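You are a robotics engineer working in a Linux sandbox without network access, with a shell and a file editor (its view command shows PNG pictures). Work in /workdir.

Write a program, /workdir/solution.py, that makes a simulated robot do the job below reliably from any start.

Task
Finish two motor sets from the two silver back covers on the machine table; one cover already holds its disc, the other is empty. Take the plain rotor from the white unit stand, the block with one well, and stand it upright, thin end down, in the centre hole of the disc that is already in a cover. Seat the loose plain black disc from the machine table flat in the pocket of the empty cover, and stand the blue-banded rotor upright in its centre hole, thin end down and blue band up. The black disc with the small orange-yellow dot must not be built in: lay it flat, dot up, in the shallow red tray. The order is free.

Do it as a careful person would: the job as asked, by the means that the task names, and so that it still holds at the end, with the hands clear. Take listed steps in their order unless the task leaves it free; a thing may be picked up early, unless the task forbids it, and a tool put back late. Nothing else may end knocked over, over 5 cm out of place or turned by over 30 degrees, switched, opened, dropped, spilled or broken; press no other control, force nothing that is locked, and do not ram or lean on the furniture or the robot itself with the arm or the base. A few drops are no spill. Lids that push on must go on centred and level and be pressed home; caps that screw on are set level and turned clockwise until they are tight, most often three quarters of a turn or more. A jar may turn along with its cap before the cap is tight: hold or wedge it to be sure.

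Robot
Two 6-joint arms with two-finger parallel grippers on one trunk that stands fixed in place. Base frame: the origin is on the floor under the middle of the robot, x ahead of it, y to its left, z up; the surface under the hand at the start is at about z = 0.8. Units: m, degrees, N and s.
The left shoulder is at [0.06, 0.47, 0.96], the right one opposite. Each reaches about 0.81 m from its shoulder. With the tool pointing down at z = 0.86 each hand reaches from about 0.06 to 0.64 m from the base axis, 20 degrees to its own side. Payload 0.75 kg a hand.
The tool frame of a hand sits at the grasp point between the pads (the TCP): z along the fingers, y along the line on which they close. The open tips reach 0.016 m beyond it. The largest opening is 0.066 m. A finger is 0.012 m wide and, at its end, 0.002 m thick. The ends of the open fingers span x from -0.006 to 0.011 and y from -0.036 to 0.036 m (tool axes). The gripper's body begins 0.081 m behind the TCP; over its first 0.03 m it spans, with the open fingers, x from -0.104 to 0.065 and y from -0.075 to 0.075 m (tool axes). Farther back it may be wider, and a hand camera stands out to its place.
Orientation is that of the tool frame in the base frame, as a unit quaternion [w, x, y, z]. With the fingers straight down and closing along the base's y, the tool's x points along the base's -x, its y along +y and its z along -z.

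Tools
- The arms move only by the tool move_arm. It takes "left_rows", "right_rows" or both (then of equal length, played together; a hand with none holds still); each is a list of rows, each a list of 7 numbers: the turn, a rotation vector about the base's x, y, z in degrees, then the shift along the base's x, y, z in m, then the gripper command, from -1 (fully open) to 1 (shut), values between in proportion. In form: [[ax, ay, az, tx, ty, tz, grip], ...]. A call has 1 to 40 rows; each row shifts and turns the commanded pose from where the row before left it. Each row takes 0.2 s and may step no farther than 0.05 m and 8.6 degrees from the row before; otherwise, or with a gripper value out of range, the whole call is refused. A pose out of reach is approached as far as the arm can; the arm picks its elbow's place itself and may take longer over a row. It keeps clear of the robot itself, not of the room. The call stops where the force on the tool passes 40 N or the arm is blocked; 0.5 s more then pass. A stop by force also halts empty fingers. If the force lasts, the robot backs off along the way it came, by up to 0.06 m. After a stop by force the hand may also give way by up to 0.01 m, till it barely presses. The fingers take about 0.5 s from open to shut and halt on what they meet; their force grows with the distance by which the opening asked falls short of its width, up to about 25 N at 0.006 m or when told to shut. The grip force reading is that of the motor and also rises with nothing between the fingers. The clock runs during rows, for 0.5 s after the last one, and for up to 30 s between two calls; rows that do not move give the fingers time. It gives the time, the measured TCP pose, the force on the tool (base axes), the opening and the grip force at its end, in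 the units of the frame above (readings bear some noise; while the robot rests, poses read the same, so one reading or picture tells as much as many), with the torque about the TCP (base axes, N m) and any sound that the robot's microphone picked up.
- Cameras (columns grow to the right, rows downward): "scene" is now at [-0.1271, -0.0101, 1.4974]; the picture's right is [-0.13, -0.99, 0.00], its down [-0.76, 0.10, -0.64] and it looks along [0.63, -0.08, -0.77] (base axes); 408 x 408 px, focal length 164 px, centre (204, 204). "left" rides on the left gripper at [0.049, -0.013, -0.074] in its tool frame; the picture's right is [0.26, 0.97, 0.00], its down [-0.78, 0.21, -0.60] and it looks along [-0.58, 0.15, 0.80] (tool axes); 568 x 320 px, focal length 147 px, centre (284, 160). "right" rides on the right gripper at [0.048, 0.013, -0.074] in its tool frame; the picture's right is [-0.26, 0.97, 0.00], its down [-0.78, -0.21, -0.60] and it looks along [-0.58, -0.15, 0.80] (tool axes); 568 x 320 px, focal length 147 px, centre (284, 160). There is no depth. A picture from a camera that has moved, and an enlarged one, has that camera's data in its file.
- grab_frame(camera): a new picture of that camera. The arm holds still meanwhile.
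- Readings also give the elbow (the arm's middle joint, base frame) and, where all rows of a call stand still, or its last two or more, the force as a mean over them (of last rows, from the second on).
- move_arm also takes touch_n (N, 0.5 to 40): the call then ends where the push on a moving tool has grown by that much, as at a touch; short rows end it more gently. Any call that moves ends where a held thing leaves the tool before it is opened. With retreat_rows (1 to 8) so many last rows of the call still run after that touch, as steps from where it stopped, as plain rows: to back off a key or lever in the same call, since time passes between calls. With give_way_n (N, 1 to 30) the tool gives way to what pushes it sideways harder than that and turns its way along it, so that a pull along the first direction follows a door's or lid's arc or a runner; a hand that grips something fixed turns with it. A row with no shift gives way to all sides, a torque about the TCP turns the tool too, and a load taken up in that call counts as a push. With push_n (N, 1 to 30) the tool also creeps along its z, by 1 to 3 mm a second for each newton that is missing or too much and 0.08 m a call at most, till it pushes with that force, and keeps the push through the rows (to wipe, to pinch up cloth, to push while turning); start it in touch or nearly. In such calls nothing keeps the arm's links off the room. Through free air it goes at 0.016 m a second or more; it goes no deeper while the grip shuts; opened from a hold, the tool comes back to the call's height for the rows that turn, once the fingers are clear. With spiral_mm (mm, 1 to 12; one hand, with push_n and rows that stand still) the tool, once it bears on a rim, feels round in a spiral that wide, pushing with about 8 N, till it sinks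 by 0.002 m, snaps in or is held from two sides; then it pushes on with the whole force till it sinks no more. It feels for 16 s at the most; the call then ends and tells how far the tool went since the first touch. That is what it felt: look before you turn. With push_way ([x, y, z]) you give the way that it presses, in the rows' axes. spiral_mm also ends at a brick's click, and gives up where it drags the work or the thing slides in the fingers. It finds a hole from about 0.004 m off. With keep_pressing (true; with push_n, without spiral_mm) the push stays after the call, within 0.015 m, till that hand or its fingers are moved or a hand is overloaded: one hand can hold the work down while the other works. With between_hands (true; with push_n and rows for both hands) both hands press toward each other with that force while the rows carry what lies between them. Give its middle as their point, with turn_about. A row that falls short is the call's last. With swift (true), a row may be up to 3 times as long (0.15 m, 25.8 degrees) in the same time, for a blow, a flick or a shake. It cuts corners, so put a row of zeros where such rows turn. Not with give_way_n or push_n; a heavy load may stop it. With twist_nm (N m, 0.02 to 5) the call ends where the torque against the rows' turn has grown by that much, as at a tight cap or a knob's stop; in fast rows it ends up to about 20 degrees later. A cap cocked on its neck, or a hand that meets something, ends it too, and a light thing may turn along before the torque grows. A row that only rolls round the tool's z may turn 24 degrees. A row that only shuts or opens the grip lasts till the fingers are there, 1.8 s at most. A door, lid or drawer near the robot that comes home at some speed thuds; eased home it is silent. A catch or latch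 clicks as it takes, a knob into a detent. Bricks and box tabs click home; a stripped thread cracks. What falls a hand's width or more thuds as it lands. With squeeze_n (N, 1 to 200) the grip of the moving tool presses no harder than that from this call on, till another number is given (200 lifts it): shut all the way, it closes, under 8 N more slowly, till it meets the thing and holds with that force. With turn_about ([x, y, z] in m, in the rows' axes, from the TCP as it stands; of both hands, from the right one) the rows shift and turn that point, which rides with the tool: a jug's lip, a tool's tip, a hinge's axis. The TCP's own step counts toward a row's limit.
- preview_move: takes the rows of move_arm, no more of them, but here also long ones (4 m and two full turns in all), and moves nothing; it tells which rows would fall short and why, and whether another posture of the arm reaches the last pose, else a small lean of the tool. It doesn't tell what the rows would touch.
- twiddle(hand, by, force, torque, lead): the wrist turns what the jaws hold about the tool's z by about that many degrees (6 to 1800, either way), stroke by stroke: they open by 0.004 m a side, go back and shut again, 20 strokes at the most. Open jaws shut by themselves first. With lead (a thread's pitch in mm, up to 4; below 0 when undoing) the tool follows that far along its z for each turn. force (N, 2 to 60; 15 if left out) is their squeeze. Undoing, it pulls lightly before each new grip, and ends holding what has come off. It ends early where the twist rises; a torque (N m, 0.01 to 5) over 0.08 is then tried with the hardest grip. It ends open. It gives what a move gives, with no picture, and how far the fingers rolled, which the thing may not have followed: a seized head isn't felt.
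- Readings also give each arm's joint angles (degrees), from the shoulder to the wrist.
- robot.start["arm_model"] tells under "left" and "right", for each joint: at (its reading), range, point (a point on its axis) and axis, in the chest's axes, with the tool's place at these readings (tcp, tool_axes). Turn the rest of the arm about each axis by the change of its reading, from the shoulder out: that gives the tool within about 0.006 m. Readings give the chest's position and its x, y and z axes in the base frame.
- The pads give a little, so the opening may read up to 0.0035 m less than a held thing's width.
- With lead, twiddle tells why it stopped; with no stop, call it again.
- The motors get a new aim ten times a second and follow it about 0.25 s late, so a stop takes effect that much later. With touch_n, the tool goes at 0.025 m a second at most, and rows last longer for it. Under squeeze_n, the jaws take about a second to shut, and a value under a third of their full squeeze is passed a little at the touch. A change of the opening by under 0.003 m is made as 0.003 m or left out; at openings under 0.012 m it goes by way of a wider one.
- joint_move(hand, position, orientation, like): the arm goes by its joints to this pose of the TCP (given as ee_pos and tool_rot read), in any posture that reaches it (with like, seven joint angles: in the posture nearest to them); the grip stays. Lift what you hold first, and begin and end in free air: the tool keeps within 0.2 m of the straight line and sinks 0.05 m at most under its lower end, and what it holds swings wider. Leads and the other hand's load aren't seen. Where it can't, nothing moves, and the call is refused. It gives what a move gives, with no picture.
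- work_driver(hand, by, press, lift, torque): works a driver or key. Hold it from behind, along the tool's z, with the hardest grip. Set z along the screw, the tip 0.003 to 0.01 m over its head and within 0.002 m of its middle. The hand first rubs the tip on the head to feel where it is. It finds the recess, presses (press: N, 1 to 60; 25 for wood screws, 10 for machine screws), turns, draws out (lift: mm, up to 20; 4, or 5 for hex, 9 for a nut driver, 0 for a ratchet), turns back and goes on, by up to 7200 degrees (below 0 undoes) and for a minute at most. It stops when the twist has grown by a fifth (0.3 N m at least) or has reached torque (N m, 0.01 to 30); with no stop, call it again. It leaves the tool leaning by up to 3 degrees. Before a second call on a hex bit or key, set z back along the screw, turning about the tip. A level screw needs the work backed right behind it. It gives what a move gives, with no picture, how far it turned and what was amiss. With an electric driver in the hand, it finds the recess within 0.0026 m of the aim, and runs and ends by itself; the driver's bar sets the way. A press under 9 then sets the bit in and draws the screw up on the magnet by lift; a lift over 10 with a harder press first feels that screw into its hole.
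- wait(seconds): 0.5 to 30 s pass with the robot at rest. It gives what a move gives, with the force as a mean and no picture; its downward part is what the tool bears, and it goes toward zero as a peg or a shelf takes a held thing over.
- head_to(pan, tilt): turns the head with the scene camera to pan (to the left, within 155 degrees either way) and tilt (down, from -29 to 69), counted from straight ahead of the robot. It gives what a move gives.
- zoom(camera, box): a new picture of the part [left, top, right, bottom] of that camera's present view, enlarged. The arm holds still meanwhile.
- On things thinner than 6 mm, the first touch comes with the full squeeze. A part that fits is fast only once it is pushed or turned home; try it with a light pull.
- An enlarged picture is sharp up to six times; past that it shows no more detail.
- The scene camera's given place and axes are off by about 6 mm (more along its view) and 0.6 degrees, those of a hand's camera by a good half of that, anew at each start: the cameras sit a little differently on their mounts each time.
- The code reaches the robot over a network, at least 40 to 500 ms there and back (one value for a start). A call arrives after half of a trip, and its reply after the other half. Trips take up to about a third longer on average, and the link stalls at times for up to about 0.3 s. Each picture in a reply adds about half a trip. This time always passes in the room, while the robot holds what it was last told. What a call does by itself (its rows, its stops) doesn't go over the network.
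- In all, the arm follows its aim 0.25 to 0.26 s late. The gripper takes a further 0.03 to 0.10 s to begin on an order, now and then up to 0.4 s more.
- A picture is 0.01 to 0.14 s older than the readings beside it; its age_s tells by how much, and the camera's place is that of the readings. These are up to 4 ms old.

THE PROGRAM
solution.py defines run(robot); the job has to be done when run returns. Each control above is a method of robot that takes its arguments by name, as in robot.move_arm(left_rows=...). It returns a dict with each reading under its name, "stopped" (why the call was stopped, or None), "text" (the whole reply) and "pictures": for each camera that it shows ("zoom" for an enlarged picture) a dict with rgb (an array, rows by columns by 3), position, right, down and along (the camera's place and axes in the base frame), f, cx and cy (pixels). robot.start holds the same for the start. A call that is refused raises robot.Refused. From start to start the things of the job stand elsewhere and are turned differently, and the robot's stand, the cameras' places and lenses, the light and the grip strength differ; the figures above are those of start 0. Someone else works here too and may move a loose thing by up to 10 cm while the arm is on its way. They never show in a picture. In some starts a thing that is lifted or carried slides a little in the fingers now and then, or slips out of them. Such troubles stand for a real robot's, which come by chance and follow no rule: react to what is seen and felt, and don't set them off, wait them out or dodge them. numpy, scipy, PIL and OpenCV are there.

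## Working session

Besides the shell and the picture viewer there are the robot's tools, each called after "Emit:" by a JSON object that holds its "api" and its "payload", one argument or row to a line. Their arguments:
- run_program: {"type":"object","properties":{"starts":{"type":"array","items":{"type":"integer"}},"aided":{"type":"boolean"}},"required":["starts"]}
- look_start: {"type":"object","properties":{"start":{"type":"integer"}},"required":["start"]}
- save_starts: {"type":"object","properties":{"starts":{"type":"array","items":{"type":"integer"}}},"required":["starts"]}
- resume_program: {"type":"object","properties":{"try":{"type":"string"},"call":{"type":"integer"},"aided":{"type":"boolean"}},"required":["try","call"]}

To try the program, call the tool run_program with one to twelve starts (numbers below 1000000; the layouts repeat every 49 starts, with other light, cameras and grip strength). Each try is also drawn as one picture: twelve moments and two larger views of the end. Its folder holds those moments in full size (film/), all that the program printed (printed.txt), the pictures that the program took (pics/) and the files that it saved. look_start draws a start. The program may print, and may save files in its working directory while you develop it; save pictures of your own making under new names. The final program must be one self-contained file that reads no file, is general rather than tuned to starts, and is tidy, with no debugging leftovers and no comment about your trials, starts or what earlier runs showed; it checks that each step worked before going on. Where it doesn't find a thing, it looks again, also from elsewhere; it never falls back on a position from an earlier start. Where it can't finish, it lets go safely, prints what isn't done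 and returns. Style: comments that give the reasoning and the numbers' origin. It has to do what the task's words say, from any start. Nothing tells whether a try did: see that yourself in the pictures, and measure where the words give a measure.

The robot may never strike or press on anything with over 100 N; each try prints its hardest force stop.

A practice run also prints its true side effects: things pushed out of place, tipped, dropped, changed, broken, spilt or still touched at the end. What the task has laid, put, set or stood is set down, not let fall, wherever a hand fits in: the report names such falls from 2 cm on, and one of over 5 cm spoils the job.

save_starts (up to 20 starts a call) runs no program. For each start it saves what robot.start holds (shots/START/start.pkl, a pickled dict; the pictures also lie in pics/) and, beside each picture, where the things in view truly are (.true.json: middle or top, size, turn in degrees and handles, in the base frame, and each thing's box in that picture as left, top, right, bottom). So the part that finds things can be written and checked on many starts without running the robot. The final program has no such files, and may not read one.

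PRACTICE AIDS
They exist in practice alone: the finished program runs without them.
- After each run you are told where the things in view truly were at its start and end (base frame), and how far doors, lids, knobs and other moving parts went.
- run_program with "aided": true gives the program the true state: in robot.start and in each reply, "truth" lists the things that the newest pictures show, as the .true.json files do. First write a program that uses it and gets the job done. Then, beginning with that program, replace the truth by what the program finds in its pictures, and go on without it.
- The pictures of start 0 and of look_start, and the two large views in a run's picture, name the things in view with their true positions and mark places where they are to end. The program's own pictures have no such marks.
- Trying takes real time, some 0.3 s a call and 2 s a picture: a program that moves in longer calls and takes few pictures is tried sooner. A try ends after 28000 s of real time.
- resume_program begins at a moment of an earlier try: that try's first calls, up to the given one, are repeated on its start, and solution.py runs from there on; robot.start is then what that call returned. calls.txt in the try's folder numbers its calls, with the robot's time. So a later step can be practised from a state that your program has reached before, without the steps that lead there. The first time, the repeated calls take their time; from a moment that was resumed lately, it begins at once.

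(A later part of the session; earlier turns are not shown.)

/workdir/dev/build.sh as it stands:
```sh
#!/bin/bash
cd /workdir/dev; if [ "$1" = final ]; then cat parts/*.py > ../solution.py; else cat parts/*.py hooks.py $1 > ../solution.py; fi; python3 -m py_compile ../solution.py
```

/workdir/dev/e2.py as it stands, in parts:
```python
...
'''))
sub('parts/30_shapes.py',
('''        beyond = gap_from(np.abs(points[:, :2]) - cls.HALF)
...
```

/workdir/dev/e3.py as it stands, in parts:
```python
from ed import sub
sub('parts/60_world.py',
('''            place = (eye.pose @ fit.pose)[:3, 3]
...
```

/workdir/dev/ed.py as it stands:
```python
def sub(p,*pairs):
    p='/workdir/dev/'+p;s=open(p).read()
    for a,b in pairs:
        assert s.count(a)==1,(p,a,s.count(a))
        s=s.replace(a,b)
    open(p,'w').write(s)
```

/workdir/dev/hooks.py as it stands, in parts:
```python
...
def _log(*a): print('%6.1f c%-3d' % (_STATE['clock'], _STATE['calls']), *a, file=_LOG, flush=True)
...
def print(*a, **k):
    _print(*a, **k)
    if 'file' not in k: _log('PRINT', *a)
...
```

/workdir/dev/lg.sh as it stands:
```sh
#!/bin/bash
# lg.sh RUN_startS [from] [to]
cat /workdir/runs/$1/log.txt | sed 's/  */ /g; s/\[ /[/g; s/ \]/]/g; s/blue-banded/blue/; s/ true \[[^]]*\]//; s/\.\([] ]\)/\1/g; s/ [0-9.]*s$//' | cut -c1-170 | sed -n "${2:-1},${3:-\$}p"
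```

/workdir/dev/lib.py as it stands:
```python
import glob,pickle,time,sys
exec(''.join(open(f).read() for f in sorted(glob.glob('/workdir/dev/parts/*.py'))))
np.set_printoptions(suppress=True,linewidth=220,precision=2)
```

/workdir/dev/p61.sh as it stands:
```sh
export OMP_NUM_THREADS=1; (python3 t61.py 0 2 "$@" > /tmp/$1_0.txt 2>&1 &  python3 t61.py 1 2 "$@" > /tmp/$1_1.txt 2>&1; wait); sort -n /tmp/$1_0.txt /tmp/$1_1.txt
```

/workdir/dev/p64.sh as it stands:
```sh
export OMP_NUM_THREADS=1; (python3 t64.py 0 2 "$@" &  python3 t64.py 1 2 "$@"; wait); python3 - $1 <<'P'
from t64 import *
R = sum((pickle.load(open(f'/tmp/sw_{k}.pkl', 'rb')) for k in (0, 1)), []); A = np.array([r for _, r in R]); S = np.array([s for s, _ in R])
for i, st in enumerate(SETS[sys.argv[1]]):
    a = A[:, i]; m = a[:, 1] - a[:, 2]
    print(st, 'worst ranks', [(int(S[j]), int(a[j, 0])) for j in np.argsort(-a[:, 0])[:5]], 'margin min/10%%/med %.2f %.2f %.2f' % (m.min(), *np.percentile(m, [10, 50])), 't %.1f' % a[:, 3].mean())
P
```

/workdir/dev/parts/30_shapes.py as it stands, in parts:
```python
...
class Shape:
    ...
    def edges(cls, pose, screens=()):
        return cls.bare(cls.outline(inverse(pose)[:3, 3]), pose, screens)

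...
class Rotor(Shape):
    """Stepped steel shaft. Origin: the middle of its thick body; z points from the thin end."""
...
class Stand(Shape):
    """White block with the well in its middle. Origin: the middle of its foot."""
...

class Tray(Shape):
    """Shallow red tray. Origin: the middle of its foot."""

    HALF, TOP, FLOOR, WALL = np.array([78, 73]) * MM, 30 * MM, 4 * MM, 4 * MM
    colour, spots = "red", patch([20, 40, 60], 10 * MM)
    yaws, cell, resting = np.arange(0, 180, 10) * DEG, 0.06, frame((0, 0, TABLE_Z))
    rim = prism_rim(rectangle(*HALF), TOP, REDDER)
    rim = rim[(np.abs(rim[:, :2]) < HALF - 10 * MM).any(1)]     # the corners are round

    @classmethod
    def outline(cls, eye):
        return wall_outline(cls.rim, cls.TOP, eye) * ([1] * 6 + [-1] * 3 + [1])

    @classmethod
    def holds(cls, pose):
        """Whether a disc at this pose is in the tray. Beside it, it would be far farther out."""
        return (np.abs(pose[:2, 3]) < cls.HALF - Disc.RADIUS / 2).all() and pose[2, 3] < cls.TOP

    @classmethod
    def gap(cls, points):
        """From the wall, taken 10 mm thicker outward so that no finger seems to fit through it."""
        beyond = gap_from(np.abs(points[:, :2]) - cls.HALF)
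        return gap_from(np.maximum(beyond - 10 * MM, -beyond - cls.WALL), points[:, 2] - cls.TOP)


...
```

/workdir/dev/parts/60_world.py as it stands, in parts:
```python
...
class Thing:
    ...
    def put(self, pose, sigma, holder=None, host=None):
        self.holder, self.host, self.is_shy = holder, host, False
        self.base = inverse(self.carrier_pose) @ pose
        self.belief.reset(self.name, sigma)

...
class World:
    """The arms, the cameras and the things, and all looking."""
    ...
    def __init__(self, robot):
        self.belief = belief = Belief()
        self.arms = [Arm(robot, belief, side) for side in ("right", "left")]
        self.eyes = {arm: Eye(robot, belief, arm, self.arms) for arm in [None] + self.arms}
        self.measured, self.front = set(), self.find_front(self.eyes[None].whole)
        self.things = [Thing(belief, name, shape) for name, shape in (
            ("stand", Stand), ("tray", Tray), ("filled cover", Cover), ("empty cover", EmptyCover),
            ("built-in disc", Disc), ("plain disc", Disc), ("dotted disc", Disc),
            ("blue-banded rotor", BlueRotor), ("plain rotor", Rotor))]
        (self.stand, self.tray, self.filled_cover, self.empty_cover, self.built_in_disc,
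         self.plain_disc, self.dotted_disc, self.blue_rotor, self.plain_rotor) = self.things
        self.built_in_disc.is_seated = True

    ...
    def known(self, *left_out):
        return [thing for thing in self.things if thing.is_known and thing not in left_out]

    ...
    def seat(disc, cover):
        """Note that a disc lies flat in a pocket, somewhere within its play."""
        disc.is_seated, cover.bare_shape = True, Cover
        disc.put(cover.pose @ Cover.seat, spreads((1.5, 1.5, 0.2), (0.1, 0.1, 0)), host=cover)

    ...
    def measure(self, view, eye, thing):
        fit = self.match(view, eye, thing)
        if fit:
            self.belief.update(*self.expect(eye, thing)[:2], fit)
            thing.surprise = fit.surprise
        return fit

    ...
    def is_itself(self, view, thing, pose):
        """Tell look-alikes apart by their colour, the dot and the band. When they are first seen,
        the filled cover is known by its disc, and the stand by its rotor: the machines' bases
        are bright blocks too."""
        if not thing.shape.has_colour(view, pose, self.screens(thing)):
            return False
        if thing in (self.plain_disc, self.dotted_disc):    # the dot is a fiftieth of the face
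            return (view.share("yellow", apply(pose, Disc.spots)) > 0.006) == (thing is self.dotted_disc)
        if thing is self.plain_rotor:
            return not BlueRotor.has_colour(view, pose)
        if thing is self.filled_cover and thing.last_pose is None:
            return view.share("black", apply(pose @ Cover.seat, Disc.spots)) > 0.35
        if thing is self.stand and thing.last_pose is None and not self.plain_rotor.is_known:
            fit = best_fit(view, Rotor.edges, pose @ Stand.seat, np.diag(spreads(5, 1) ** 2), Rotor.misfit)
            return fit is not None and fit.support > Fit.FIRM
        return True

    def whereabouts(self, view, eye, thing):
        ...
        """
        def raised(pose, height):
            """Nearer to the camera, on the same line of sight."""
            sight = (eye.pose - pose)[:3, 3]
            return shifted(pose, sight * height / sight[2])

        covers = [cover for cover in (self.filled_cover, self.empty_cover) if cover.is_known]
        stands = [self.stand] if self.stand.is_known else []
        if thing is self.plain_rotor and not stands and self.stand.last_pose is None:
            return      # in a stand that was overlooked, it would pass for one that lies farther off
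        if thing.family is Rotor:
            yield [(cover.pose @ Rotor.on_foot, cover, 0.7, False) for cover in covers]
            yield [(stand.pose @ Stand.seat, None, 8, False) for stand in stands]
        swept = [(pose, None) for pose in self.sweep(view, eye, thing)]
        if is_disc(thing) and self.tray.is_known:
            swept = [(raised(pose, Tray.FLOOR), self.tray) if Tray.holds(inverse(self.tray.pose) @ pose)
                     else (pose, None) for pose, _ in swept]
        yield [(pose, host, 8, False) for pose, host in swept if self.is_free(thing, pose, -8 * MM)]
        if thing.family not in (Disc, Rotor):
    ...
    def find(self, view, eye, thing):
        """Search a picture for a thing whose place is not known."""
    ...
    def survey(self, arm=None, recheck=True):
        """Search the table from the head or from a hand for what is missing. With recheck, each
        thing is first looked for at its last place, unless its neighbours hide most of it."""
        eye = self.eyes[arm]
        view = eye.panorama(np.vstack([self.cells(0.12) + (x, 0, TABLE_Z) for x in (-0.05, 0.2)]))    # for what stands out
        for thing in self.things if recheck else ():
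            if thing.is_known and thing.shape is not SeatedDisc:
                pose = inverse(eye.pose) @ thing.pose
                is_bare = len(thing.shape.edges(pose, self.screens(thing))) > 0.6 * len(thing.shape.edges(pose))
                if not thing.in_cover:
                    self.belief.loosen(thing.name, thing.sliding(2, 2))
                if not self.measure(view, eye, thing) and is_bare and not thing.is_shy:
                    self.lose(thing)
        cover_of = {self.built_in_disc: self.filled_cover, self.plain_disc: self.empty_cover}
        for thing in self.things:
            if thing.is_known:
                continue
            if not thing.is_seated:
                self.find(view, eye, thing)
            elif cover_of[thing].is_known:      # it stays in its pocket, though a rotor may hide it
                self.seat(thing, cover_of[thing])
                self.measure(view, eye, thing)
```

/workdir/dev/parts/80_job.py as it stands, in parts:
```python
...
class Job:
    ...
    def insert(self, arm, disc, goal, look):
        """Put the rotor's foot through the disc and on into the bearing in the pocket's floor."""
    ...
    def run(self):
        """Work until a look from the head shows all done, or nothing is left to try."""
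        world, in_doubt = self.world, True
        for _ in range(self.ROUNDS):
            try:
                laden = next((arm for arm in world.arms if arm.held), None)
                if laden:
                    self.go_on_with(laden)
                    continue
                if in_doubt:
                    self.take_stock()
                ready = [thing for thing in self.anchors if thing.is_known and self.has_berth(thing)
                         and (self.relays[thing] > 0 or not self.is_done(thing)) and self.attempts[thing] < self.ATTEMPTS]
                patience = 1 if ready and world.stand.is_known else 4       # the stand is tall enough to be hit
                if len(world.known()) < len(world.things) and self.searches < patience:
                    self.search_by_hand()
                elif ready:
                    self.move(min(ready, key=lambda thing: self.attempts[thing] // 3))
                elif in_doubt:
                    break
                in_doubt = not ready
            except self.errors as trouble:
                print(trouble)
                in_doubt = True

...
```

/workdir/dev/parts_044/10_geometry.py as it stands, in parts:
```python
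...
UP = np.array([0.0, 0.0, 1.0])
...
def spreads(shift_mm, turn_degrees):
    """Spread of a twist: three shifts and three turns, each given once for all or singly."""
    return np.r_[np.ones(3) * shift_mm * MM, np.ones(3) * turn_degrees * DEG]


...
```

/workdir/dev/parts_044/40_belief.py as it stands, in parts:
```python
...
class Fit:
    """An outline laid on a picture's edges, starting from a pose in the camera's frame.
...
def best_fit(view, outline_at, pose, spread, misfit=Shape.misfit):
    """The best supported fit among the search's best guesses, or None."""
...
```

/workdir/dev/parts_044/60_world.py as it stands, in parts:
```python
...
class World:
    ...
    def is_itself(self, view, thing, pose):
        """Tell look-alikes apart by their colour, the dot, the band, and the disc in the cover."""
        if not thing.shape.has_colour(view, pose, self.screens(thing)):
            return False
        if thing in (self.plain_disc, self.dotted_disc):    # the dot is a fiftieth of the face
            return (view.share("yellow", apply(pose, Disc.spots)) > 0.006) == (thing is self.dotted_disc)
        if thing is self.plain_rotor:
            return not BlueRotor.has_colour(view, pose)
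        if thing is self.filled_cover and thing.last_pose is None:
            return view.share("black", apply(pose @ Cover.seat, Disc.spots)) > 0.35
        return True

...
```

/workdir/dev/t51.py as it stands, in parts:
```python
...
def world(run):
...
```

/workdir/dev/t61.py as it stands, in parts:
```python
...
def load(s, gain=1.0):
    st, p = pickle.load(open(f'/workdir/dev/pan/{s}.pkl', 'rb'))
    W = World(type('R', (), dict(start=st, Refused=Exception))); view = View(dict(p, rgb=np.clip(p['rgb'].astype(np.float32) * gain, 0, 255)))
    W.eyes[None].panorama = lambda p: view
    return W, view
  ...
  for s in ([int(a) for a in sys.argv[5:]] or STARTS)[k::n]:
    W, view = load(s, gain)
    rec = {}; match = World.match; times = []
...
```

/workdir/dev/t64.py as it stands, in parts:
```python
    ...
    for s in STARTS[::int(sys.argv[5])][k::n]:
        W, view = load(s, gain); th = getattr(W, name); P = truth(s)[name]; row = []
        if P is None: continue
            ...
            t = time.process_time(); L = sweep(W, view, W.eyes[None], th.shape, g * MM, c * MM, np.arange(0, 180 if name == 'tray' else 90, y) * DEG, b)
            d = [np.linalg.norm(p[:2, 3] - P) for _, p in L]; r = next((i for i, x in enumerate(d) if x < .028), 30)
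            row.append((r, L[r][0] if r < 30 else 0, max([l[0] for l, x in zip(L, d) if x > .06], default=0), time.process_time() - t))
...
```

```bash
cd /workdir/dev; sed -i 's/^    W, view = load(s, gain)/    import gc; gc.collect(); W, view = load(s, gain)/' t61.py; /usr/bin/time -v python3 t61.py 0 1 e 1 98 2>&1 | grep -E "Maximum res|ss "; bash p61.sh e 1 83 85 87 105;  bash p61.sh f 1.25 98 1 61 67 16 63 88 24 27 82 53 78 10 2 74 70 80 > /tmp/f.txt; cat /tmp/f.txt
```

```text
83 ss 0 tt 0 fc 88 ec 88 pd 100 dd 100 br 70 pr 75  t 10 5 4 6 2 2 10 0
85 ss 80 tt 100 fc 78 ec 87 pd 100 dd 100 br 70 pr 84  t 10 5 4 6 2 2 10 0
87 ss 79 tt 75 fc 84 ec 89 pd 100 dd 100 br 66 pr 85  t 10 5 4 6 2 2 10 0
105 ss 80 tt 100 fc 81 ec 86 pd 98 dd 100 br 74 pr 84  t 10 6 4 5 1 1 11 0
1 stand MISSING tt 100/56 fc 74 ec 82 pd 100 dd 99 br 65 plain rotor MISSING  t 9 5 4 5 1 1 10 0
2 ss 0 tt 96 fc 82 ec 86 pd 100 dd 100 br 65 pr 83  t 9 4 3 4 1 1 9 0
10 ss 77 tt 96 fc 78 ec 85 pd 100 dd 100 br 60 pr 79  t 8 5 4 5 2 2 8 0
16 ss 56 tt 100 fc 59 ec 72 pd 100 dd 100 br 65 pr 79  t 9 4 3 4 1 1 8 0
24 ss 66 tt 100 fc 82 ec 82 pd 100 dd 100 br 62 pr 80  t 8 4 3 4 1 1 11 0
27 ss 73 tt 94 fc 80 ec 90 pd 100 dd 100 br 67 pr 87  t 10 5 4 6 2 2 10 0
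53 ss 77 tt 96 fc 75 ec 84 pd 100 dd 100 br 65 pr 77  t 10 5 4 5 2 2 9 0
61 ss 56 tt 100 filled cover MISSING ec 86 pd 100 dd 100 br 75 pr 82  t 9 4 4 5 2 2 10 0
63 ss 60 tt 0/100 fc 77 ec 78 pd 100 dd 100 br 74 pr 84  t 9 5 4 5 1 1 8 0
67 ss 56 tt 75 fc 73 ec 76 pd 100 dd 100 br 70 pr 79  t 9 4 4 5 2 2 10 0
70 ss 78 tt 100/75 fc 75 ec 87 pd 100 dd 100 br 63 pr 77  t 9 5 4 5 2 2 10 0
74 ss 56 tt 100/54 fc 84 ec 84 pd 100 dd 100 br 61 pr 84  t 9 5 4 5 2 2 9 0
78 ss 77 tt 100 fc 75 ec 80 pd 100 dd 100 br 65 pr 84  t 9 5 4 5 2 1 9 0
80 ss 0 tt 100/74 fc 67 ec 86 pd 100 dd 100 br 70 pr 84  t 9 5 4 5 2 2 10 0
82 ss 75 tt 100 fc 65 ec 87 pd 100 dd 100 br 68 pr 77  t 10 5 3 4 1 1 9 0
88 ss 67 tt 100 fc 80 ec 89 pd 100 dd 100 br 65 pr 80  t 7 4 3 4 1 1 8 0
98 stand MISSING tt 0/74 fc 66 ec 82 pd 100 dd 100 br 69 plain rotor MISSING  t 10 5 3 4 1 1 9 0
```

```bash
cd /workdir/dev; cat > x_nohead.py <<'E'

_find2 = World.find
def _nf(self, view, eye, thing):
    if eye.arm is None and thing in (self.stand, self.filled_cover): return _log('BLIND', thing.name)
    return _find2(self, view, eye, thing)
World.find = _nf
E
./build.sh x_nohead.py; python3 - <<'E'
import resource,sys
sys.path.insert(0,'.')
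from t61 import *
W,v=load(98); W.survey(); print(resource.getrusage(resource.RUSAGE_SELF).ru_maxrss/1e3,'MB')
E
```

```text
382.076 MB
```

Emit:
{"api": "run_program", "payload": {
  "starts": [80,98,1,61],
  "aided": true
}}

```text
start 80: the program ran to its end; ended at 436 s after 249 calls; force stops 0; side effects: none; picture: runs/045_start80/film.png
truly, at the start (base frame, m): rotor middle [0.477, 0.065, 0.912], turned -90.0 degrees; inertia disc bore top [0.415, 0.23, 0.798], turned -102.0 degrees; inertia disc middle [0.33, -0.213, 0.804], turned 174.0 degrees; back cover pocket top [0.476, -0.158, 0.813], turned -90.0 degrees; blue banded rotor middle [0.455, -0.252, 0.82], turned -90.0 degrees; inertia disc bore top [0.33, -0.213, 0.785], turned -3.0 degrees; test disc middle [0.34, 0.119, 0.806], turned -151.0 degrees; red reject tray top [0.679, -0.245, 0.803], turned -116.0 degrees; white unit stand middle [0.477, 0.065, 0.834], turned -90.0 degrees; inertia disc middle [0.415, 0.23, 0.817], turned -90.0 degrees; back cover middle [0.415, 0.23, 0.812], turned -90.0 degrees; green rack middle [0.595, 0.01, 0.811], turned -90.0 degrees; red emergency stop middle [0.615, 0.195, 0.858], slid to 0.0 (shut 0.0, open 0.008); press power switch middle [0.576, 0.25, 0.844], turned to 90.0 degrees (shut 0.0, open 90.0); back cover middle [0.476, -0.158, 0.812], turned -88.0 degrees; bench scale middle [0.41, -0.45, 0.809], turned -90.0 degrees
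truly, at the end (base frame, m): rotor middle [0.415, 0.23, 0.88], turned -112.0 degrees; inertia disc bore top [0.414, 0.23, 0.798], turned -103.0 degrees; inertia disc middle [0.476, -0.159, 0.817], turned -153.0 degrees; back cover pocket top [0.476, -0.159, 0.813], turned -89.0 degrees; blue banded rotor middle [0.476, -0.158, 0.88], turned 82.0 degrees; inertia disc bore top [0.476, -0.159, 0.798], turned 30.0 degrees; test disc middle [0.675, -0.246, 0.81], turned -30.0 degrees; red reject tray top [0.679, -0.245, 0.803], turned -117.0 degrees; bench scale tare button middle [0.324, -0.505, 0.819], slid to -0.0 (shut 0.0, open 0.002); bench scale middle [0.41, -0.45, 0.809], turned -90.0 degrees; gauge measure button middle [0.345, -0.668, 0.842], slid to -0.0 (shut 0.0, open 0.004); inertia disc middle [0.414, 0.23, 0.817], turned -91.0 degrees; back cover middle [0.414, 0.23, 0.812], turned -90.0 degrees; gauge probe middle [0.4, -0.744, 0.955], slid to -0.0 (shut 0.0, open 0.06); press button middle [0.572, 0.35, 0.839], slid to -0.0 (shut 0.0, open 0.004); counter reset button middle [0.572, 0.3, 0.839], slid to -0.0 (shut 0.0, open 0.004)
truly, parts that move: red emergency stop slides from 0 (shut) to 8 (open) mm: 0 at the start, 0 to 0 on the way, 0 at the end; press power switch turns from 0 (shut) to 90 (open) degrees: 90 at the start, 90 to 90 on the way, 90 at the end; bench scale tare button slides from 0 (shut) to 2 (open) mm: -0 at the start, -0 to -0 on the way, -0 at the end; gauge measure button slides from 0 (shut) to 4 (open) mm: -0 at the start, -0 to -0 on the way, -0 at the end; gauge probe slides from 0 (shut) to 60 (open) mm: -0 at the start, -0 to -0 on the way, -0 at the end; arbor press ram slides from 0 (shut) to 39 (open) mm: 0 at the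 start, 0 to 0 on the way, 0 at the end; index button slides from 0 (shut) to 4 (open) mm: -0 at the start, -0 to -0 on the way, -0 at the end; back button slides from 0 (shut) to 4 (open) mm: -0 at the start, -0 to -0 on the way, -0 at the end
the right arm does not reach

start 98: the program ran to its end; ended at 531 s after 284 calls; force stops 0; side effects: none; picture: runs/045_start98/film.png
truly, at the start (base frame, m): rotor middle [0.477, 0.065, 0.912], turned -90.0 degrees; inertia disc bore top [0.415, 0.23, 0.798], turned -102.0 degrees; inertia disc middle [0.358, -0.09, 0.804], turned -128.0 degrees; back cover pocket top [0.466, -0.138, 0.813], turned -85.0 degrees; blue banded rotor middle [0.455, -0.253, 0.82], turned -90.0 degrees; inertia disc bore top [0.358, -0.09, 0.785], turned 55.0 degrees; test disc middle [0.353, 0.067, 0.806], turned 76.0 degrees; red reject tray top [0.658, -0.267, 0.803], turned 90.0 degrees; back cover middle [0.466, -0.138, 0.812], turned -83.0 degrees; white unit stand middle [0.477, 0.065, 0.834], turned -90.0 degrees; inertia disc middle [0.415, 0.23, 0.817], turned -90.0 degrees; bench scale middle [0.41, -0.45, 0.809], turned -90.0 degrees; back cover middle [0.415, 0.23, 0.812], turned -90.0 degrees; red reject tray middle [0.658, -0.267, 0.815], turned 90.0 degrees; bench scale tare button middle [0.324, -0.505, 0.819], slid to -0.0 (shut 0.0, open 0.002); green rack middle [0.595, 0.01, 0.811], turned -90.0 degrees
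truly, at the end (base frame, m): rotor middle [0.416, 0.23, 0.88], turned -92.0 degrees; inertia disc bore top [0.415, 0.231, 0.798], turned -102.0 degrees; inertia disc middle [0.466, -0.138, 0.817], turned -133.0 degrees; back cover pocket top [0.466, -0.138, 0.813], turned -85.0 degrees; blue banded rotor middle [0.467, -0.138, 0.88], turned 83.0 degrees; inertia disc bore top [0.466, -0.138, 0.798], turned 50.0 degrees; test disc middle [0.633, -0.267, 0.81], turned 38.0 degrees; red reject tray top [0.658, -0.267, 0.803], turned 90.0 degrees; bench scale tare button middle [0.324, -0.505, 0.819], slid to -0.0 (shut 0.0, open 0.002); bench scale middle [0.41, -0.45, 0.809], turned -90.0 degrees; gauge measure button middle [0.345, -0.668, 0.842], slid to -0.0 (shut 0.0, open 0.004); index button middle [0.572, 0.45, 0.839], slid to -0.0 (shut 0.0, open 0.004); back button middle [0.572, 0.4, 0.839], slid to -0.0 (shut 0.0, open 0.004); inertia disc middle [0.415, 0.231, 0.817], turned -90.0 degrees; back cover middle [0.415, 0.23, 0.812], turned -90.0 degrees; press button middle [0.572, 0.35, 0.839], slid to -0.0 (shut 0.0, open 0.004)
truly, parts that move: bench scale tare button slides from 0 (shut) to 2 (open) mm: -0 at the start, -0 to -0 on the way, -0 at the end; gauge measure button slides from 0 (shut) to 4 (open) mm: -0 at the start, -0 to -0 on the way, -0 at the end; arbor press ram slides from 0 (shut) to 39 (open) mm: 0 at the start, 0 to 0 on the way, 0 at the end; press power switch turns from 0 (shut) to 90 (open) degrees: 90 at the start, 90 to 90 on the way, 90 at the end; arbor press lever turns from 0 (shut) to 90 (open) degrees: -0 at the start, -0 to -0 on the way, -0 at the end; index button slides from 0 (shut) to 4 (open) mm: -0 at the start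, -0 to -0 on the way, -0 at the end; back button slides from 0 (shut) to 4 (open) mm: -0 at the start, -0 to -0 on the way, -0 at the end; press button slides from 0 (shut) to 4 (open) mm: -0 at the start, -0 to -0 on the way, -0 at the end

start 1: the program ran to its end; ended at 610 s after 287 calls; force stops 0; side effects: done rack was pushed out of place; unit stand was pushed out of place; picture: runs/045_start1/film.png
truly, at the start (base frame, m): rotor middle [0.477, 0.015, 0.912], turned -90.0 degrees; inertia disc bore top [0.415, 0.18, 0.798], turned -102.0 degrees; inertia disc middle [0.308, -0.147, 0.804], turned 114.0 degrees; back cover pocket top [0.461, -0.1, 0.813], turned 173.0 degrees; blue banded rotor middle [0.455, -0.302, 0.82], turned -90.0 degrees; inertia disc bore top [0.308, -0.147, 0.785], turned -63.0 degrees; test disc middle [0.323, 0.053, 0.806], turned 171.0 degrees; red reject tray top [0.742, -0.263, 0.803], turned 2.0 degrees; bench scale middle [0.41, -0.5, 0.809], turned -90.0 degrees; back cover middle [0.461, -0.1, 0.812], turned 175.0 degrees; arbor press ram middle [0.66, -0.5, 1.123], slid to 0.0 (shut 0.0, open 0.039); bench scale tare button middle [0.324, -0.555, 0.819], slid to -0.0 (shut 0.0, open 0.002); top drawer middle [0.436, 0.576, 0.637], slid to 0.0 (shut 0.0, open 0.34); white unit stand middle [0.477, 0.015, 0.834], turned -90.0 degrees; arbor press lever middle [0.666, -0.545, 1.228], turned to -0.0 degrees (shut 0.0, open 90.0); green rack middle [0.595, -0.04, 0.811], turned -90.0 degrees
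truly, at the end (base frame, m): rotor middle [0.718, -0.148, 0.912], turned -68.0 degrees; inertia disc bore top [0.415, 0.18, 0.798], turned -102.0 degrees; inertia disc middle [0.463, -0.106, 0.817], turned 113.0 degrees; back cover pocket top [0.463, -0.106, 0.813], turned 165.0 degrees; blue banded rotor middle [0.463, -0.106, 0.88], turned 69.0 degrees; inertia disc bore top [0.463, -0.106, 0.798], turned -64.0 degrees; test disc middle [0.742, -0.306, 0.81], turned 136.0 degrees; red reject tray top [0.765, -0.306, 0.803], turned 1.0 degrees; bench scale middle [0.41, -0.5, 0.809], turned -90.0 degrees; bench scale tare button middle [0.324, -0.555, 0.819], slid to -0.0 (shut 0.0, open 0.002); index button middle [0.572, 0.4, 0.839], slid to -0.0 (shut 0.0, open 0.004); back button middle [0.572, 0.35, 0.839], slid to -0.0 (shut 0.0, open 0.004); arbor press ram middle [0.66, -0.5, 1.123], slid to 0.0 (shut 0.0, open 0.039); gauge measure button middle [0.345, -0.718, 0.842], slid to -0.0 (shut 0.0, open 0.004); press button middle [0.572, 0.3, 0.839], slid to -0.0 (shut 0.0, open 0.004); inertia disc middle [0.415, 0.18, 0.817], turned -90.0 degrees
truly, parts that move: arbor press ram slides from 0 (shut) to 39 (open) mm: 0 at the start, 0 to 0 on the way, 0 at the end; bench scale tare button slides from 0 (shut) to 2 (open) mm: -0 at the start, -0 to -0 on the way, -0 at the end; top drawer slides from 0 (shut) to 340 (open) mm: 0 at the start, 0 to 0 on the way, 0 at the end; arbor press lever turns from 0 (shut) to 90 (open) degrees: -0 at the start, -0 to -0 on the way, -0 at the end; gauge measure button slides from 0 (shut) to 4 (open) mm: -0 at the start, -0 to -0 on the way, -0 at the end; gauge probe slides from 0 (shut) to 60 (open) mm: -0 at the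 start, -0 to -0 on the way, -0 at the end; press power switch turns from 0 (shut) to 90 (open) degrees: 90 at the start, 90 to 90 on the way, 90 at the end; index button slides from 0 (shut) to 4 (open) mm: -0 at the start, -0 to -0 on the way, -0 at the end
the right camera does not show the tray where it should be
no hand can bring the plain rotor to its place
Not done: the plain rotor is not seen in place in the built-in disc.

start 61: the program ran to its end; ended at 478 s after 261 calls; force stops 0; side effects: none; picture: runs/045_start61/film.png
truly, at the start (base frame, m): rotor middle [0.477, 0.065, 0.912], turned -90.0 degrees; inertia disc bore top [0.415, 0.23, 0.798], turned -102.0 degrees; inertia disc middle [0.328, -0.134, 0.804], turned -45.0 degrees; back cover pocket top [0.471, -0.06, 0.813], turned -44.0 degrees; blue banded rotor middle [0.455, -0.253, 0.82], turned -90.0 degrees; inertia disc bore top [0.328, -0.134, 0.785], turned 138.0 degrees; test disc middle [0.322, 0.027, 0.806], turned 73.0 degrees; red reject tray top [0.693, -0.219, 0.803], turned -161.0 degrees; back cover middle [0.471, -0.06, 0.812], turned -42.0 degrees; top drawer middle [0.436, 0.626, 0.637], slid to 0.0 (shut 0.0, open 0.34); white unit stand middle [0.477, 0.065, 0.834], turned -90.0 degrees; bench scale middle [0.41, -0.45, 0.809], turned -90.0 degrees; bench scale tare button middle [0.324, -0.505, 0.819], slid to -0.0 (shut 0.0, open 0.002); green rack middle [0.595, 0.01, 0.811], turned -90.0 degrees; arbor press ram middle [0.66, -0.45, 1.123], slid to 0.0 (shut 0.0, open 0.039)
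truly, at the end (base frame, m): rotor middle [0.416, 0.229, 0.88], turned -92.0 degrees; inertia disc bore top [0.415, 0.23, 0.798], turned -102.0 degrees; inertia disc middle [0.469, -0.059, 0.817], turned -46.0 degrees; back cover pocket top [0.469, -0.059, 0.813], turned -45.0 degrees; blue banded rotor middle [0.47, -0.058, 0.88], turned 83.0 degrees; inertia disc bore top [0.469, -0.059, 0.798], turned 137.0 degrees; test disc middle [0.669, -0.228, 0.81], turned 44.0 degrees; red reject tray top [0.693, -0.219, 0.803], turned -161.0 degrees; bench scale tare button middle [0.324, -0.505, 0.819], slid to -0.0 (shut 0.0, open 0.002); bench scale middle [0.41, -0.45, 0.809], turned -90.0 degrees; gauge measure button middle [0.345, -0.668, 0.842], slid to -0.0 (shut 0.0, open 0.004); index button middle [0.572, 0.45, 0.839], slid to -0.0 (shut 0.0, open 0.004); back button middle [0.572, 0.4, 0.839], slid to -0.0 (shut 0.0, open 0.004); inertia disc middle [0.415, 0.23, 0.817], turned -90.0 degrees; gauge probe middle [0.4, -0.744, 0.955], slid to -0.0 (shut 0.0, open 0.06); back cover middle [0.415, 0.23, 0.812], turned -90.0 degrees
truly, parts that move: top drawer slides from 0 (shut) to 340 (open) mm: 0 at the start, 0 to 0 on the way, 0 at the end; bench scale tare button slides from 0 (shut) to 2 (open) mm: -0 at the start, -0 to -0 on the way, -0 at the end; arbor press ram slides from 0 (shut) to 39 (open) mm: 0 at the start, 0 to 0 on the way, 0 at the end; gauge measure button slides from 0 (shut) to 4 (open) mm: -0 at the start, -0 to -0 on the way, -0 at the end; gauge probe slides from 0 (shut) to 60 (open) mm: -0 at the start, -0 to -0 on the way, -0 at the end; arbor press lever turns from 0 (shut) to 90 (open) degrees: -0 at the start, -0 to -0 on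 the way, -0 at the end; gauge air valve turns from 0 (shut) to 90 (open) degrees: 0 at the start, 0 to 0 on the way, 0 at the end; press power switch turns from 0 (shut) to 90 (open) degrees: 90 at the start, 90 to 90 on the way, 90 at the end
```

```bash
cd /workdir/dev; ./lg.sh 045_start1 1 75 | cut -c1-170; for s in 80 98 61; do grep -E "find (stand|filled|plain rotor)|SEARCH|PRINT" ../runs/045_start$s/log.txt | cut -c1-90 | head -12; echo; done
```

```text
 3.5 c1 travel right to [330 -440 1040] miss [1.7 -0.7 -2 0.1 0.1 0.1] q [6.1 -15.9 111.1 0.1 85 5.9] zero [0 0 0 0 0 0]
 3.5 c2 fingers right True [2.6 2.8 4.5 0.1 -0.1 0]
 9.3 c3 travel left to [330 440 1040] miss [-0 1.1 0.4 0 0.1 0] q [6.1 -16.3 111 0 85.4 6.1] zero [0 0 0 0 0 0]
 9.3 c4 fingers left True [-1.3 4.7 -1 0.1 0.1 -0]
 9.3 c13 BLIND stand
 9.3 c13 find tray Tray at [750.5 -261.6 815] tilt 0.1
 9.3 c13 BLIND filled cover
 9.3 c13 find empty cover EmptyCover err [6.3 0.6 0] tilt 0.0/0
 9.3 c13 find plain disc Disc err [7.1 -0.2 0.5] tilt 0.0/0
 9.3 c13 find dotted disc Disc err [6.9 -2.4 -0.2] tilt 0.0/0
 9.3 c13 find blue rotor BlueRotor err [6.3 0.1 0] tilt 90.0/90
 9.3 c13 find plain rotor MISSING
 9.3 c13 STOCK done [0, 0, 0, 0]
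 9.3 c13 SEARCH
 43.6 c14 travel right to [420 -120 1060] miss [-0.1 -0.5 0.5 0 -0.1 -0.1] q [53.4 15.1 75.1 -25 72.5 57.4] zero [0 0 0 0 0 0]
 43.6 c15 v001 right empty cover ok f201 sup 0.96 n 98 sur 0.8 err [5.6 -0.1 -0] tilt 0.0/0
 43.6 c16 v002 right blue rotor ok f393 sup 0.74 n 101 sur 3.7 err [6.6 8.5 0.1] tilt 90.0/90
 43.6 c29 find stand MISSING
 43.6 c29 find filled cover MISSING
 43.6 c29 find plain rotor MISSING
 75.1 c30 travel right to [330 -440 1040] miss [-0.9 1.5 1 -0.1 0 -0] q [6.5 -16.4 110.7 0.8 87.4 7.7] zero [0.3 -0 0.3 -0.9 -1.8 -0.9]
 81.4 c31 travel left to [420 120 1060] miss [0.5 3.1 -0.1 0.5 -0.1 -0] q [53.2 14.9 75.4 -25.1 72.6 57] zero [0 0 0 0 0 0]
 81.4 c44 find stand MISSING
 81.4 c44 find filled cover MISSING
 81.4 c44 find plain rotor MISSING
 122.8 c45 travel left to [330 440 1040] miss [1.6 -1.7 0.2 -0.2 -0.2 0.3] q [6.5 -16.1 110.9 0.2 85.1 6.7] zero [0 0 0 0 0 0]
 122.8 c45 SEARCH
 126.2 c46 travel right to [460 -240 1060] miss [-0.6 -1.3 1 0 0.4 -0.1] q [24.1 2.1 92.1 15.6 61.1 -29.2] zero [0.3 -0 0.3 -0.9 -1.8 -0.9]
 126.2 c47 v003 right empty cover ok f478 sup 0.86 n 124 sur 2.1 err [1.8 5.2 -0.1] tilt 0.1/0
 126.2 c48 v004 right dotted disc ok f411 sup 0.99 n 103 sur 2.4 err [3.6 1.8 -0] tilt 0.1/0
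 126.2 c61 find stand MISSING
 126.2 c61 find filled cover MISSING
 126.2 c61 find plain rotor MISSING
 153.2 c62 travel right to [330 -440 1040] miss [-0.3 -0.9 -0.5 -0.1 0 0] q [5.8 -16.5 111.1 1 86.2 7] zero [0.4 0.1 0.1 -1.1 -0.9 -0.8]
 156.6 c63 travel left to [460 240 1060] miss [-1 -1 -2.2 0.3 0.3 -0.1] q [24.8 2.2 92.8 14.3 58.7 -29.9] zero [0 0 0 0 0 0]
 156.6 c64 v005 left empty cover FAIL f380 sup 0.22 n 25 sur 2.0 err [4.2 2.4 -0.3] tilt 0.1/0
 156.6 c65 v006 left plain disc ok f261 sup 0.89 n 93 sur 2.4 err [4.7 0.1 0.5] tilt 0.1/0
 156.6 c66 v007 left blue rotor ok f882 sup 0.57 n 65 sur 1.5 err [3 0.4 0.1] tilt 90.0/90
 156.6 c79 find stand Stand err [5.1 -2.6 0] tilt 0.1/0
 156.6 c79 find filled cover MISSING
 156.6 c79 find plain rotor MISSING
 198.1 c80 travel left to [330 440 1040] miss [1.6 -0.3 1.5 0.3 -0.4 0.1] q [8.1 -16.1 110.9 -3.7 86 7.5] zero [-1.4 -0.1 -0.2 3.2 -0.8 -0.7]
 198.1 c80 TAKE plain disc right lean 5
 200.6 c81 jaws 66 -> 66.0
 206.6 c82 travel right to [311.7 -146.5 883.5] miss [-0.6 -0.6 -0.4 0 0.1 -0.2] q [51.8 14.7 105.7 1.4 55.2 -1.7] zero [0.1 -0 0.3 -1 -0.9 -1]
 206.6 c82 fingers right True [2.5 2.7 4.5 0.1 -0 0]
 206.6 c83 v008 right plain disc ok f279 sup 1.00 n 104 sur 1.6 err [3.7 2.2 0.6] tilt 0.1/0
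 206.6 c84 v009 right empty cover ok f776 sup 0.69 n 100 sur 1.3 err [4.2 1.4 -0.3] tilt 0.1/0
 206.6 c85 v010 right blue rotor ok f290 sup 0.63 n 96 sur 2.9 err [1.9 1.8 0] tilt 90.0/90
 210.9 c86 line miss [0.2 1.3 0.7 0.2 -0.1] F [2 2 -2] over -4.8
 210.9 c87 v011 right plain disc ok f209 sup 1.00 n 104 sur 0.9 err [2.8 1.4 0.6] tilt 0.0/0
 213.6 c88 line miss [-1.3 -0.9 1 -0 0] F [-4 -5 -2] over -4.8
 213.6 c89 v012 right plain disc ok f195 sup 1.00 n 104 sur 1.2 err [2.5 1.4 0.6] tilt 0.1/0
 215.8 c90 edge miss [-0.4 -0 0.2 0.3 -0.2] F [2 2 -2]
 217.5 c91 jaws 0 -> 59.2
 217.5 c92 v013 right plain disc HELD ok f405 sup 0.99 n 91 sur 0.3 err [2.6 1.6 0.1] tilt 0.6/0
 217.5 c92 taken; grip error [-0.3 -0 -0.3 -0.1 -0.9 -0]
 217.5 c92 SET plain disc
 221.3 c93 line miss [-0.2 0.8 0.7 -0.1 -0.2] F [0 -1 -2] over -4.3
 221.3 c94 v014 right plain disc HELD ok f418 sup 1.00 n 92 sur 0.1 err [2.4 1.4 0.6] tilt 0.6/0
 221.3 c94 relieved q [52.1 17.7 107.2 1.4 50.7 -1.3] over -4.3 limit 10.7
 227.0 c95 travel right to [464.4 -98.7 874.4] miss [-1.2 0.5 -0.8 -0.1 0.5 0.3] q [41.6 40.6 63.6 3.5 71.4 -18.3] zero [0.3 0 0.4 -1.2 -1.1 -0.8]
 227.0 c96 v015 right plain disc HELD ok f418 sup 0.79 n 73 sur 0.3 err [2.4 0.8 -0.1] tilt 0.2/1
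 227.0 c97 v016 right empty cover ok f411 sup 0.70 n 26 sur 1.4 err [3.7 1.3 -0.3] tilt 0.1/0
 227.0 c98 v017 right stand ok f574 sup 0.80 n 28 sur 2.4 err [5 -1 0.2] tilt 0.1/0
 227.0 c99 v018 right dotted disc ok f292 sup 1.00 n 24 sur 2.0 err [4.2 -0.4 -0.1] tilt 0.1/0
 231.4 c100 line miss [0.2 0.7 -2.3 0 -0] F [4 4 -5] over -1.7
 231.4 c101 v019 right plain disc HELD ok f418 sup 0.73 n 67 sur 0.6 err [4.2 -1.7 0.8] tilt 0.4/1
 231.4 c102 v020 right empty cover ok f331 sup 0.74 n 26 sur 0.8 err [4.8 -1.4 -0.4] tilt 0.0/0
 231.4 c102 v021 right plain disc HELD ok f331 sup 0.69 n 51 sur 0.5 err [4.1 -1.9 1.4] tilt 0.5/1
 234.4 c103 edge miss [-1.6 -1.2 -0.2 0.3 0.3] F [11 10 -3]
 236.0 c104 edge miss [-0.4 -0.3 0.2 0.6 -0.1] F [1 1 -6]
 237.6 c105 dip miss [-0.7 -0.7 2.9 0.2 0.2] F [2 1 -3]
 239.2 c106 dip miss [-0.8 -1 5.3 0.1 0.3] F [0 1 -3]
 241.0 c107 dip miss [-1.2 -1.6 9.6 -0 0.4] F [-1 0 0]
  11.8 c13  find plain rotor MISSING
  11.8 c13  SEARCH
  43.8 c29  find stand MISSING
  43.8 c29  find filled cover MISSING
  43.8 c29  find plain rotor MISSING
  74.9 c44  find stand MISSING
  74.9 c44  find filled cover MISSING
  74.9 c44  find plain rotor MISSING
 111.4 c45  SEARCH
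 114.6 c62  find stand Stand err [10.8 -0.2  0. ] tilt 0.0/0 true [0.477, 0.065, 0.834]
 114.6 c62  find filled cover Cover err [13.5  1.  -0.1] tilt 0.1/0 true [0.415, 0.23, 0.8
 114.6 c62  find plain rotor MISSING

  11.2 c13  find plain rotor MISSING
  11.2 c13  SEARCH
  44.1 c25  find stand MISSING
  44.1 c25  find filled cover MISSING
  44.1 c25  find plain rotor MISSING
  79.6 c40  find stand MISSING
  79.6 c40  find filled cover MISSING
  79.6 c40  find plain rotor MISSING
 121.5 c41  SEARCH
 124.9 c58  find stand MISSING
 124.9 c58  find filled cover MISSING
 124.9 c58  find plain rotor MISSING

  11.9 c13  find plain rotor MISSING
  11.9 c13  SEARCH
  45.2 c25  find stand MISSING
  45.2 c25  find filled cover MISSING
  45.2 c25  find plain rotor MISSING
  80.4 c41  find stand MISSING
  80.4 c41  find filled cover MISSING
  80.4 c41  find plain rotor MISSING
 109.6 c42  SEARCH
 113.0 c59  find stand Stand err [-1.5  5.5 -0. ] tilt 0.1/0 true [0.477, 0.065, 0.834]
 113.0 c59  find filled cover Cover err [-3.3  4.9 -0. ] tilt 0.1/0 true [0.415, 0.23, 0.8
 113.0 c59  find plain rotor MISSING
```

```bash
cd /workdir/dev; grep -nE "find |SEARCH|PRINT|TAKE|travel|stand|STOCK" ../runs/045_start1/log.txt | sed -n '36,100p' | cut -c1-175
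```

```text
65: 227.0 c98    v017 right stand  ok f574 sup 0.80 n 28 sur 2.4 err [ 5.  -1.   0.2] tilt 0.1/0 true [0.477, 0.015, 0.834] 0.1s
84: 246.0 c112 TAKE dotted disc right lean 35
86: 256.8 c114  travel right to [321.9  49.6 884. ] miss [ 1.5  0.8 -2.7 -0.   0.1 -0.1] q [ 70.5  35.   79.6 -32.5  43.5  62.4] zero [ 0.  -0.1  0.5 -1.1 -1.1 -1. ]
89: 256.8 c116   v028 right stand  ok f517 sup 0.57 n 46 sur 2.1 err [5.  0.2 0.2] tilt 0.1/0 true [0.477, 0.015, 0.834] 0.1s
107: 288.6 c131  travel right to [ 720.2 -262.6  868.4] miss [-1.2  0.7 -9.3 -0.   1.3 -0. ] q [ 20.7  58.7  38.4 -13.7  52.   28. ] zero [ 0.1  0.2  0.2 -1.  -1.  -1.1]
114: 288.6 c135 PRINT the right camera does not show the tray where it should be
115: 288.6 c148 find tray Tray err [ 4.  -0.9  0. ] tilt 0.1/0 true [0.765, -0.306, 0.815]
116: 288.6 c148 find filled cover MISSING
117: 288.6 c148 find plain rotor MISSING
121: 331.2 c150  travel right to [ 741.6 -306.9  867.2] miss [-1.9  0.9 -2.9  0.   0.7  0. ] q [ 16.5  59.   37.5 -13.2  50.1  23.3] zero [ 0.1  0.2  0.2 -1.1 -1.  -1.1]
135: 359.5 c163  travel right to [ 330. -440. 1040.] miss [0.6 2.6 2.  0.2 0.2 0.1] q [  6.6 -16.2 110.2   1.3  86.9   7.6] zero [ 0.1  0.2  0.3 -1.1 -1.1 -1.1]
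138: 359.5 c172   v048 scene stand  FAIL f1050 None err [-235.6  162.6    0.2] tilt 0.1/0 true [0.718, -0.147, 0.834] 0.2s
144: 359.5 c172 find plain rotor MISSING
145: 359.5 c172 STOCK done [0, 1, 1, 0]
146: 359.5 c172 TAKE blue-banded rotor right lean 55
148: 395.8 c174  travel right to [ 450.  -300.   914.4] miss [-1.2 -1.6 -0.2 -0.2  0.2 -0.3] q [ 18.2  40.5  62.9  12.4 110.7  20.4] zero [ 0.3  0.1  0.4 -1.1 -1.  -0.9]
170: 425.6 c190  travel right to [ 464.7 -110.6  917. ] miss [ 0.2 -1.  -4.8 -0.2  0.5 -0.2] q [  28.7   24.1  103.    80.6   38.  -106.4] zero [ 0.2 -0.   0.5 -1.  -1.  -1.1]
174: 425.6 c193   v065 right stand  FAIL f383 None err [-237.1  161.5    0.3] tilt 0.1/0 true [0.718, -0.147, 0.834] 0.1s
195: 449.0 c208 SEARCH
196: 461.8 c210  travel right to [ 420. -120. 1060.] miss [-0.7 -1.7 -2.1 -0.3  0.1 -0.2] q [ 53.2  15.   75.1 -24.   73.4  58.6] zero [ 0.2  0.   0.5 -1.  -0.9 -1. ]
200: 461.8 c212   v079 right stand  FAIL f488 None err [-237.1  161.3    0.3] tilt 0.1/0 true [0.718, -0.147, 0.834] 0.2s
201: 461.8 c225 find filled cover MISSING
202: 461.8 c225 find plain rotor MISSING
203: 505.1 c226  travel right to [ 330. -440. 1040.] miss [-0.5  1.5  1.2  0.2 -0.3  0.2] q [  6.3 -16.6 110.6   1.1  86.3   7.4] zero [ 0.2  0.   0.5 -0.9 -1.  -1.1]
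204: 511.4 c227  travel left to [ 420.  120. 1060.] miss [-2.8  1.1 -2.1  0.5  0.1  0.1] q [ 55.4  15.3  75.6 -28.6  73.4  58.6] zero [-1.7 -0.2 -0.   3.5 -0.6 -1. ]
205: 511.4 c228   v080 left stand  FAIL f383 None err [-237.1  161.3    0.3] tilt 0.1/0 true [0.718, -0.147, 0.834] 0.2s
209: 511.4 c242 find filled cover MISSING
210: 511.4 c242 find plain rotor MISSING
211: 554.6 c243  travel left to [ 330.  440. 1040.] miss [-1.3 -1.   2.4 -0.1 -0.2  0. ] q [  8.3 -16.5 111.   -3.4  86.2   7.5] zero [-1.7 -0.2 -0.   3.5 -0.6 -1. ]
214: 554.6 c252   v084 scene stand  FAIL f1050 None err [-237.1  161.3    0.3] tilt 0.1/0 true [0.718, -0.147, 0.834] 0.2s
220: 554.6 c252 find plain rotor Rotor err [ 43.2  -7.2 -44.3] tilt 67.7/0 true [0.718, -0.148, 0.912]
221: 554.6 c252 STOCK done [0, 1, 1, 1]
222: 554.6 c252 SEARCH
223: 584.0 c253  travel right to [ 460. -240. 1060.] miss [-2.7  1.1 -0.5  0.   0.6  0. ] q [ 24.6   2.   92.2  15.6  60.2 -28.7] zero [ 0.2  0.   0.5 -0.9 -1.  -1.1]
227: 584.0 c255   v092 right stand  FAIL f546 None err [-237.   161.3    0.3] tilt 0.1/0 true [0.718, -0.147, 0.834] 0.2s
228: 584.0 c268 find filled cover Cover err [ 4.8  3.1 -0. ] tilt 0.1/0 true [0.415, 0.18, 0.812]
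230: 600.0 c269  travel right to [ 330. -440. 1040.] miss [ 5.   1.6  0.5 -0.  -0.3  0. ] q [  6.4 -15.5 109.8   0.9  86.    7.6] zero [ 0.2  0.   0.5 -0.9 -1.  -1.1]
233: 600.0 c278   v094 scene stand  FAIL f1050 None err [-236.9  161.4    0.3] tilt 0.1/0 true [0.718, -0.147, 0.834] 0.3s
240: 600.0 c278 STOCK done [0, 1, 1, 1]
241: 600.0 c278 PRINT no hand can bring the plain rotor to its place
244: 600.0 c287   v101 scene stand  FAIL f1050 None err [-236.9  161.4    0.3] tilt 0.1/0 true [0.718, -0.147, 0.834] 0.3s
250: 600.0 c287 find plain rotor MISSING
251: 600.0 c287 STOCK done [0, 1, 1, 1]
252: 600.0 c287 PRINT Not done: the plain rotor is not seen in place in the built-in disc.
```

```bash
cd /workdir/dev; python3 - <<'E'
from ed import sub
sub('parts/30_shapes.py',
('''class Tray(Shape):''','''class FullStand(Stand):
    """With the rotor in it. Bare, it looks much like a machine's base, and glare hides its edges."""

    RISE = Stand.seat[2, 3]
    cylinders = np.vstack([Stand.cylinders, Rotor.cylinders + [RISE, RISE, 0]])

    @classmethod
    def outline(cls, eye):
        rotor = Rotor.outline(eye - cls.RISE * UP)
        rotor[:, 2] += cls.RISE
        return np.vstack([super().outline(eye), rotor])


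class Tray(Shape):'''))
sub('parts/60_world.py',
('''        """Tell look-alikes apart by their colour, the dot and the band. When they are first seen,
        the filled cover is known by its disc, and the stand by its rotor: the machines' bases
        are bright blocks too."""''','''        """Tell look-alikes apart by their colour, the dot, the band, and the disc in the cover."""'''),
('''        if thing is self.stand and thing.last_pose is None and not self.plain_rotor.is_known:
            fit = best_fit(view, Rotor.edges, pose @ Stand.seat, np.diag(spreads(5, 1) ** 2), Rotor.misfit)
            return fit is not None and fit.support > Fit.FIRM
''',''),
('''        if thing is self.plain_rotor and not stands and self.stand.last_pose is None:
            return      # in a stand that was overlooked, it would pass for one that lies farther off
''',''),
('''("stand", Stand), ("tray"''','''("stand", FullStand), ("tray"'''),
('''            if not thing.is_seated:
                self.find(view, eye, thing)
''','''            if thing is self.plain_rotor and self.stand.shape is FullStand:
                if self.stand.is_known:         # they have been found as one, and now go their own ways
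                    self.stand.bare_shape = Stand
                    thing.put(self.stand.pose @ Stand.seat, spreads((4, 4, 0.3), (0.2, 0.2, 0)))
                    self.measure(view, eye, thing)
            elif not thing.is_seated:
                self.find(view, eye, thing)
'''))
sub('parts/80_job.py',
('''                patience = 1 if ready and world.stand.is_known else 4       # the stand is tall enough to be hit
                if len(world.known()) < len(world.things) and self.searches < patience:
''','''                if world.stand.shape is FullStand:      # not found yet, and tall enough to be hit on any way
                    ready = []
                if len(world.known()) < len(world.things) and self.searches < (1 if ready else 4):
'''))
E
sed -i 's/^SETS = dict(stand=.*$/SETS = dict(stand=[(.85, 40, 10, 1.2), (.85, 60, 10, 1.2), (1.2, 40, 15, 1.2), (.85, 30, 15, 1.2)],/' t64.py; sed -i 's/W, view = load(s, gain); th/import gc; gc.collect(); W, view = load(s, gain); th/; s/if x < .028/if x < .035/' t64.py; time bash p64.sh stand 1.3 2
```

```text
(0.85, 40, 10, 1.2) worst ranks [(1, 0), (5, 0), (9, 0), (13, 0), (19, 0)] margin min/10%/med 0.08 0.25 0.32 t 6.2
(0.85, 60, 10, 1.2) worst ranks [(1, 0), (5, 0), (9, 0), (13, 0), (19, 0)] margin min/10%/med 0.01 0.16 0.24 t 3.1
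(1.2, 40, 15, 1.2) worst ranks [(1, 0), (5, 0), (9, 0), (13, 0), (19, 0)] margin min/10%/med 0.08 0.25 0.34 t 3.9
(0.85, 30, 15, 1.2) worst ranks [(1, 0), (5, 0), (9, 0), (13, 0), (19, 0)] margin min/10%/med 0.13 0.24 0.36 t 7.1
real	7m1.311s
user	13m31.015s
sys	0m5.220s
```

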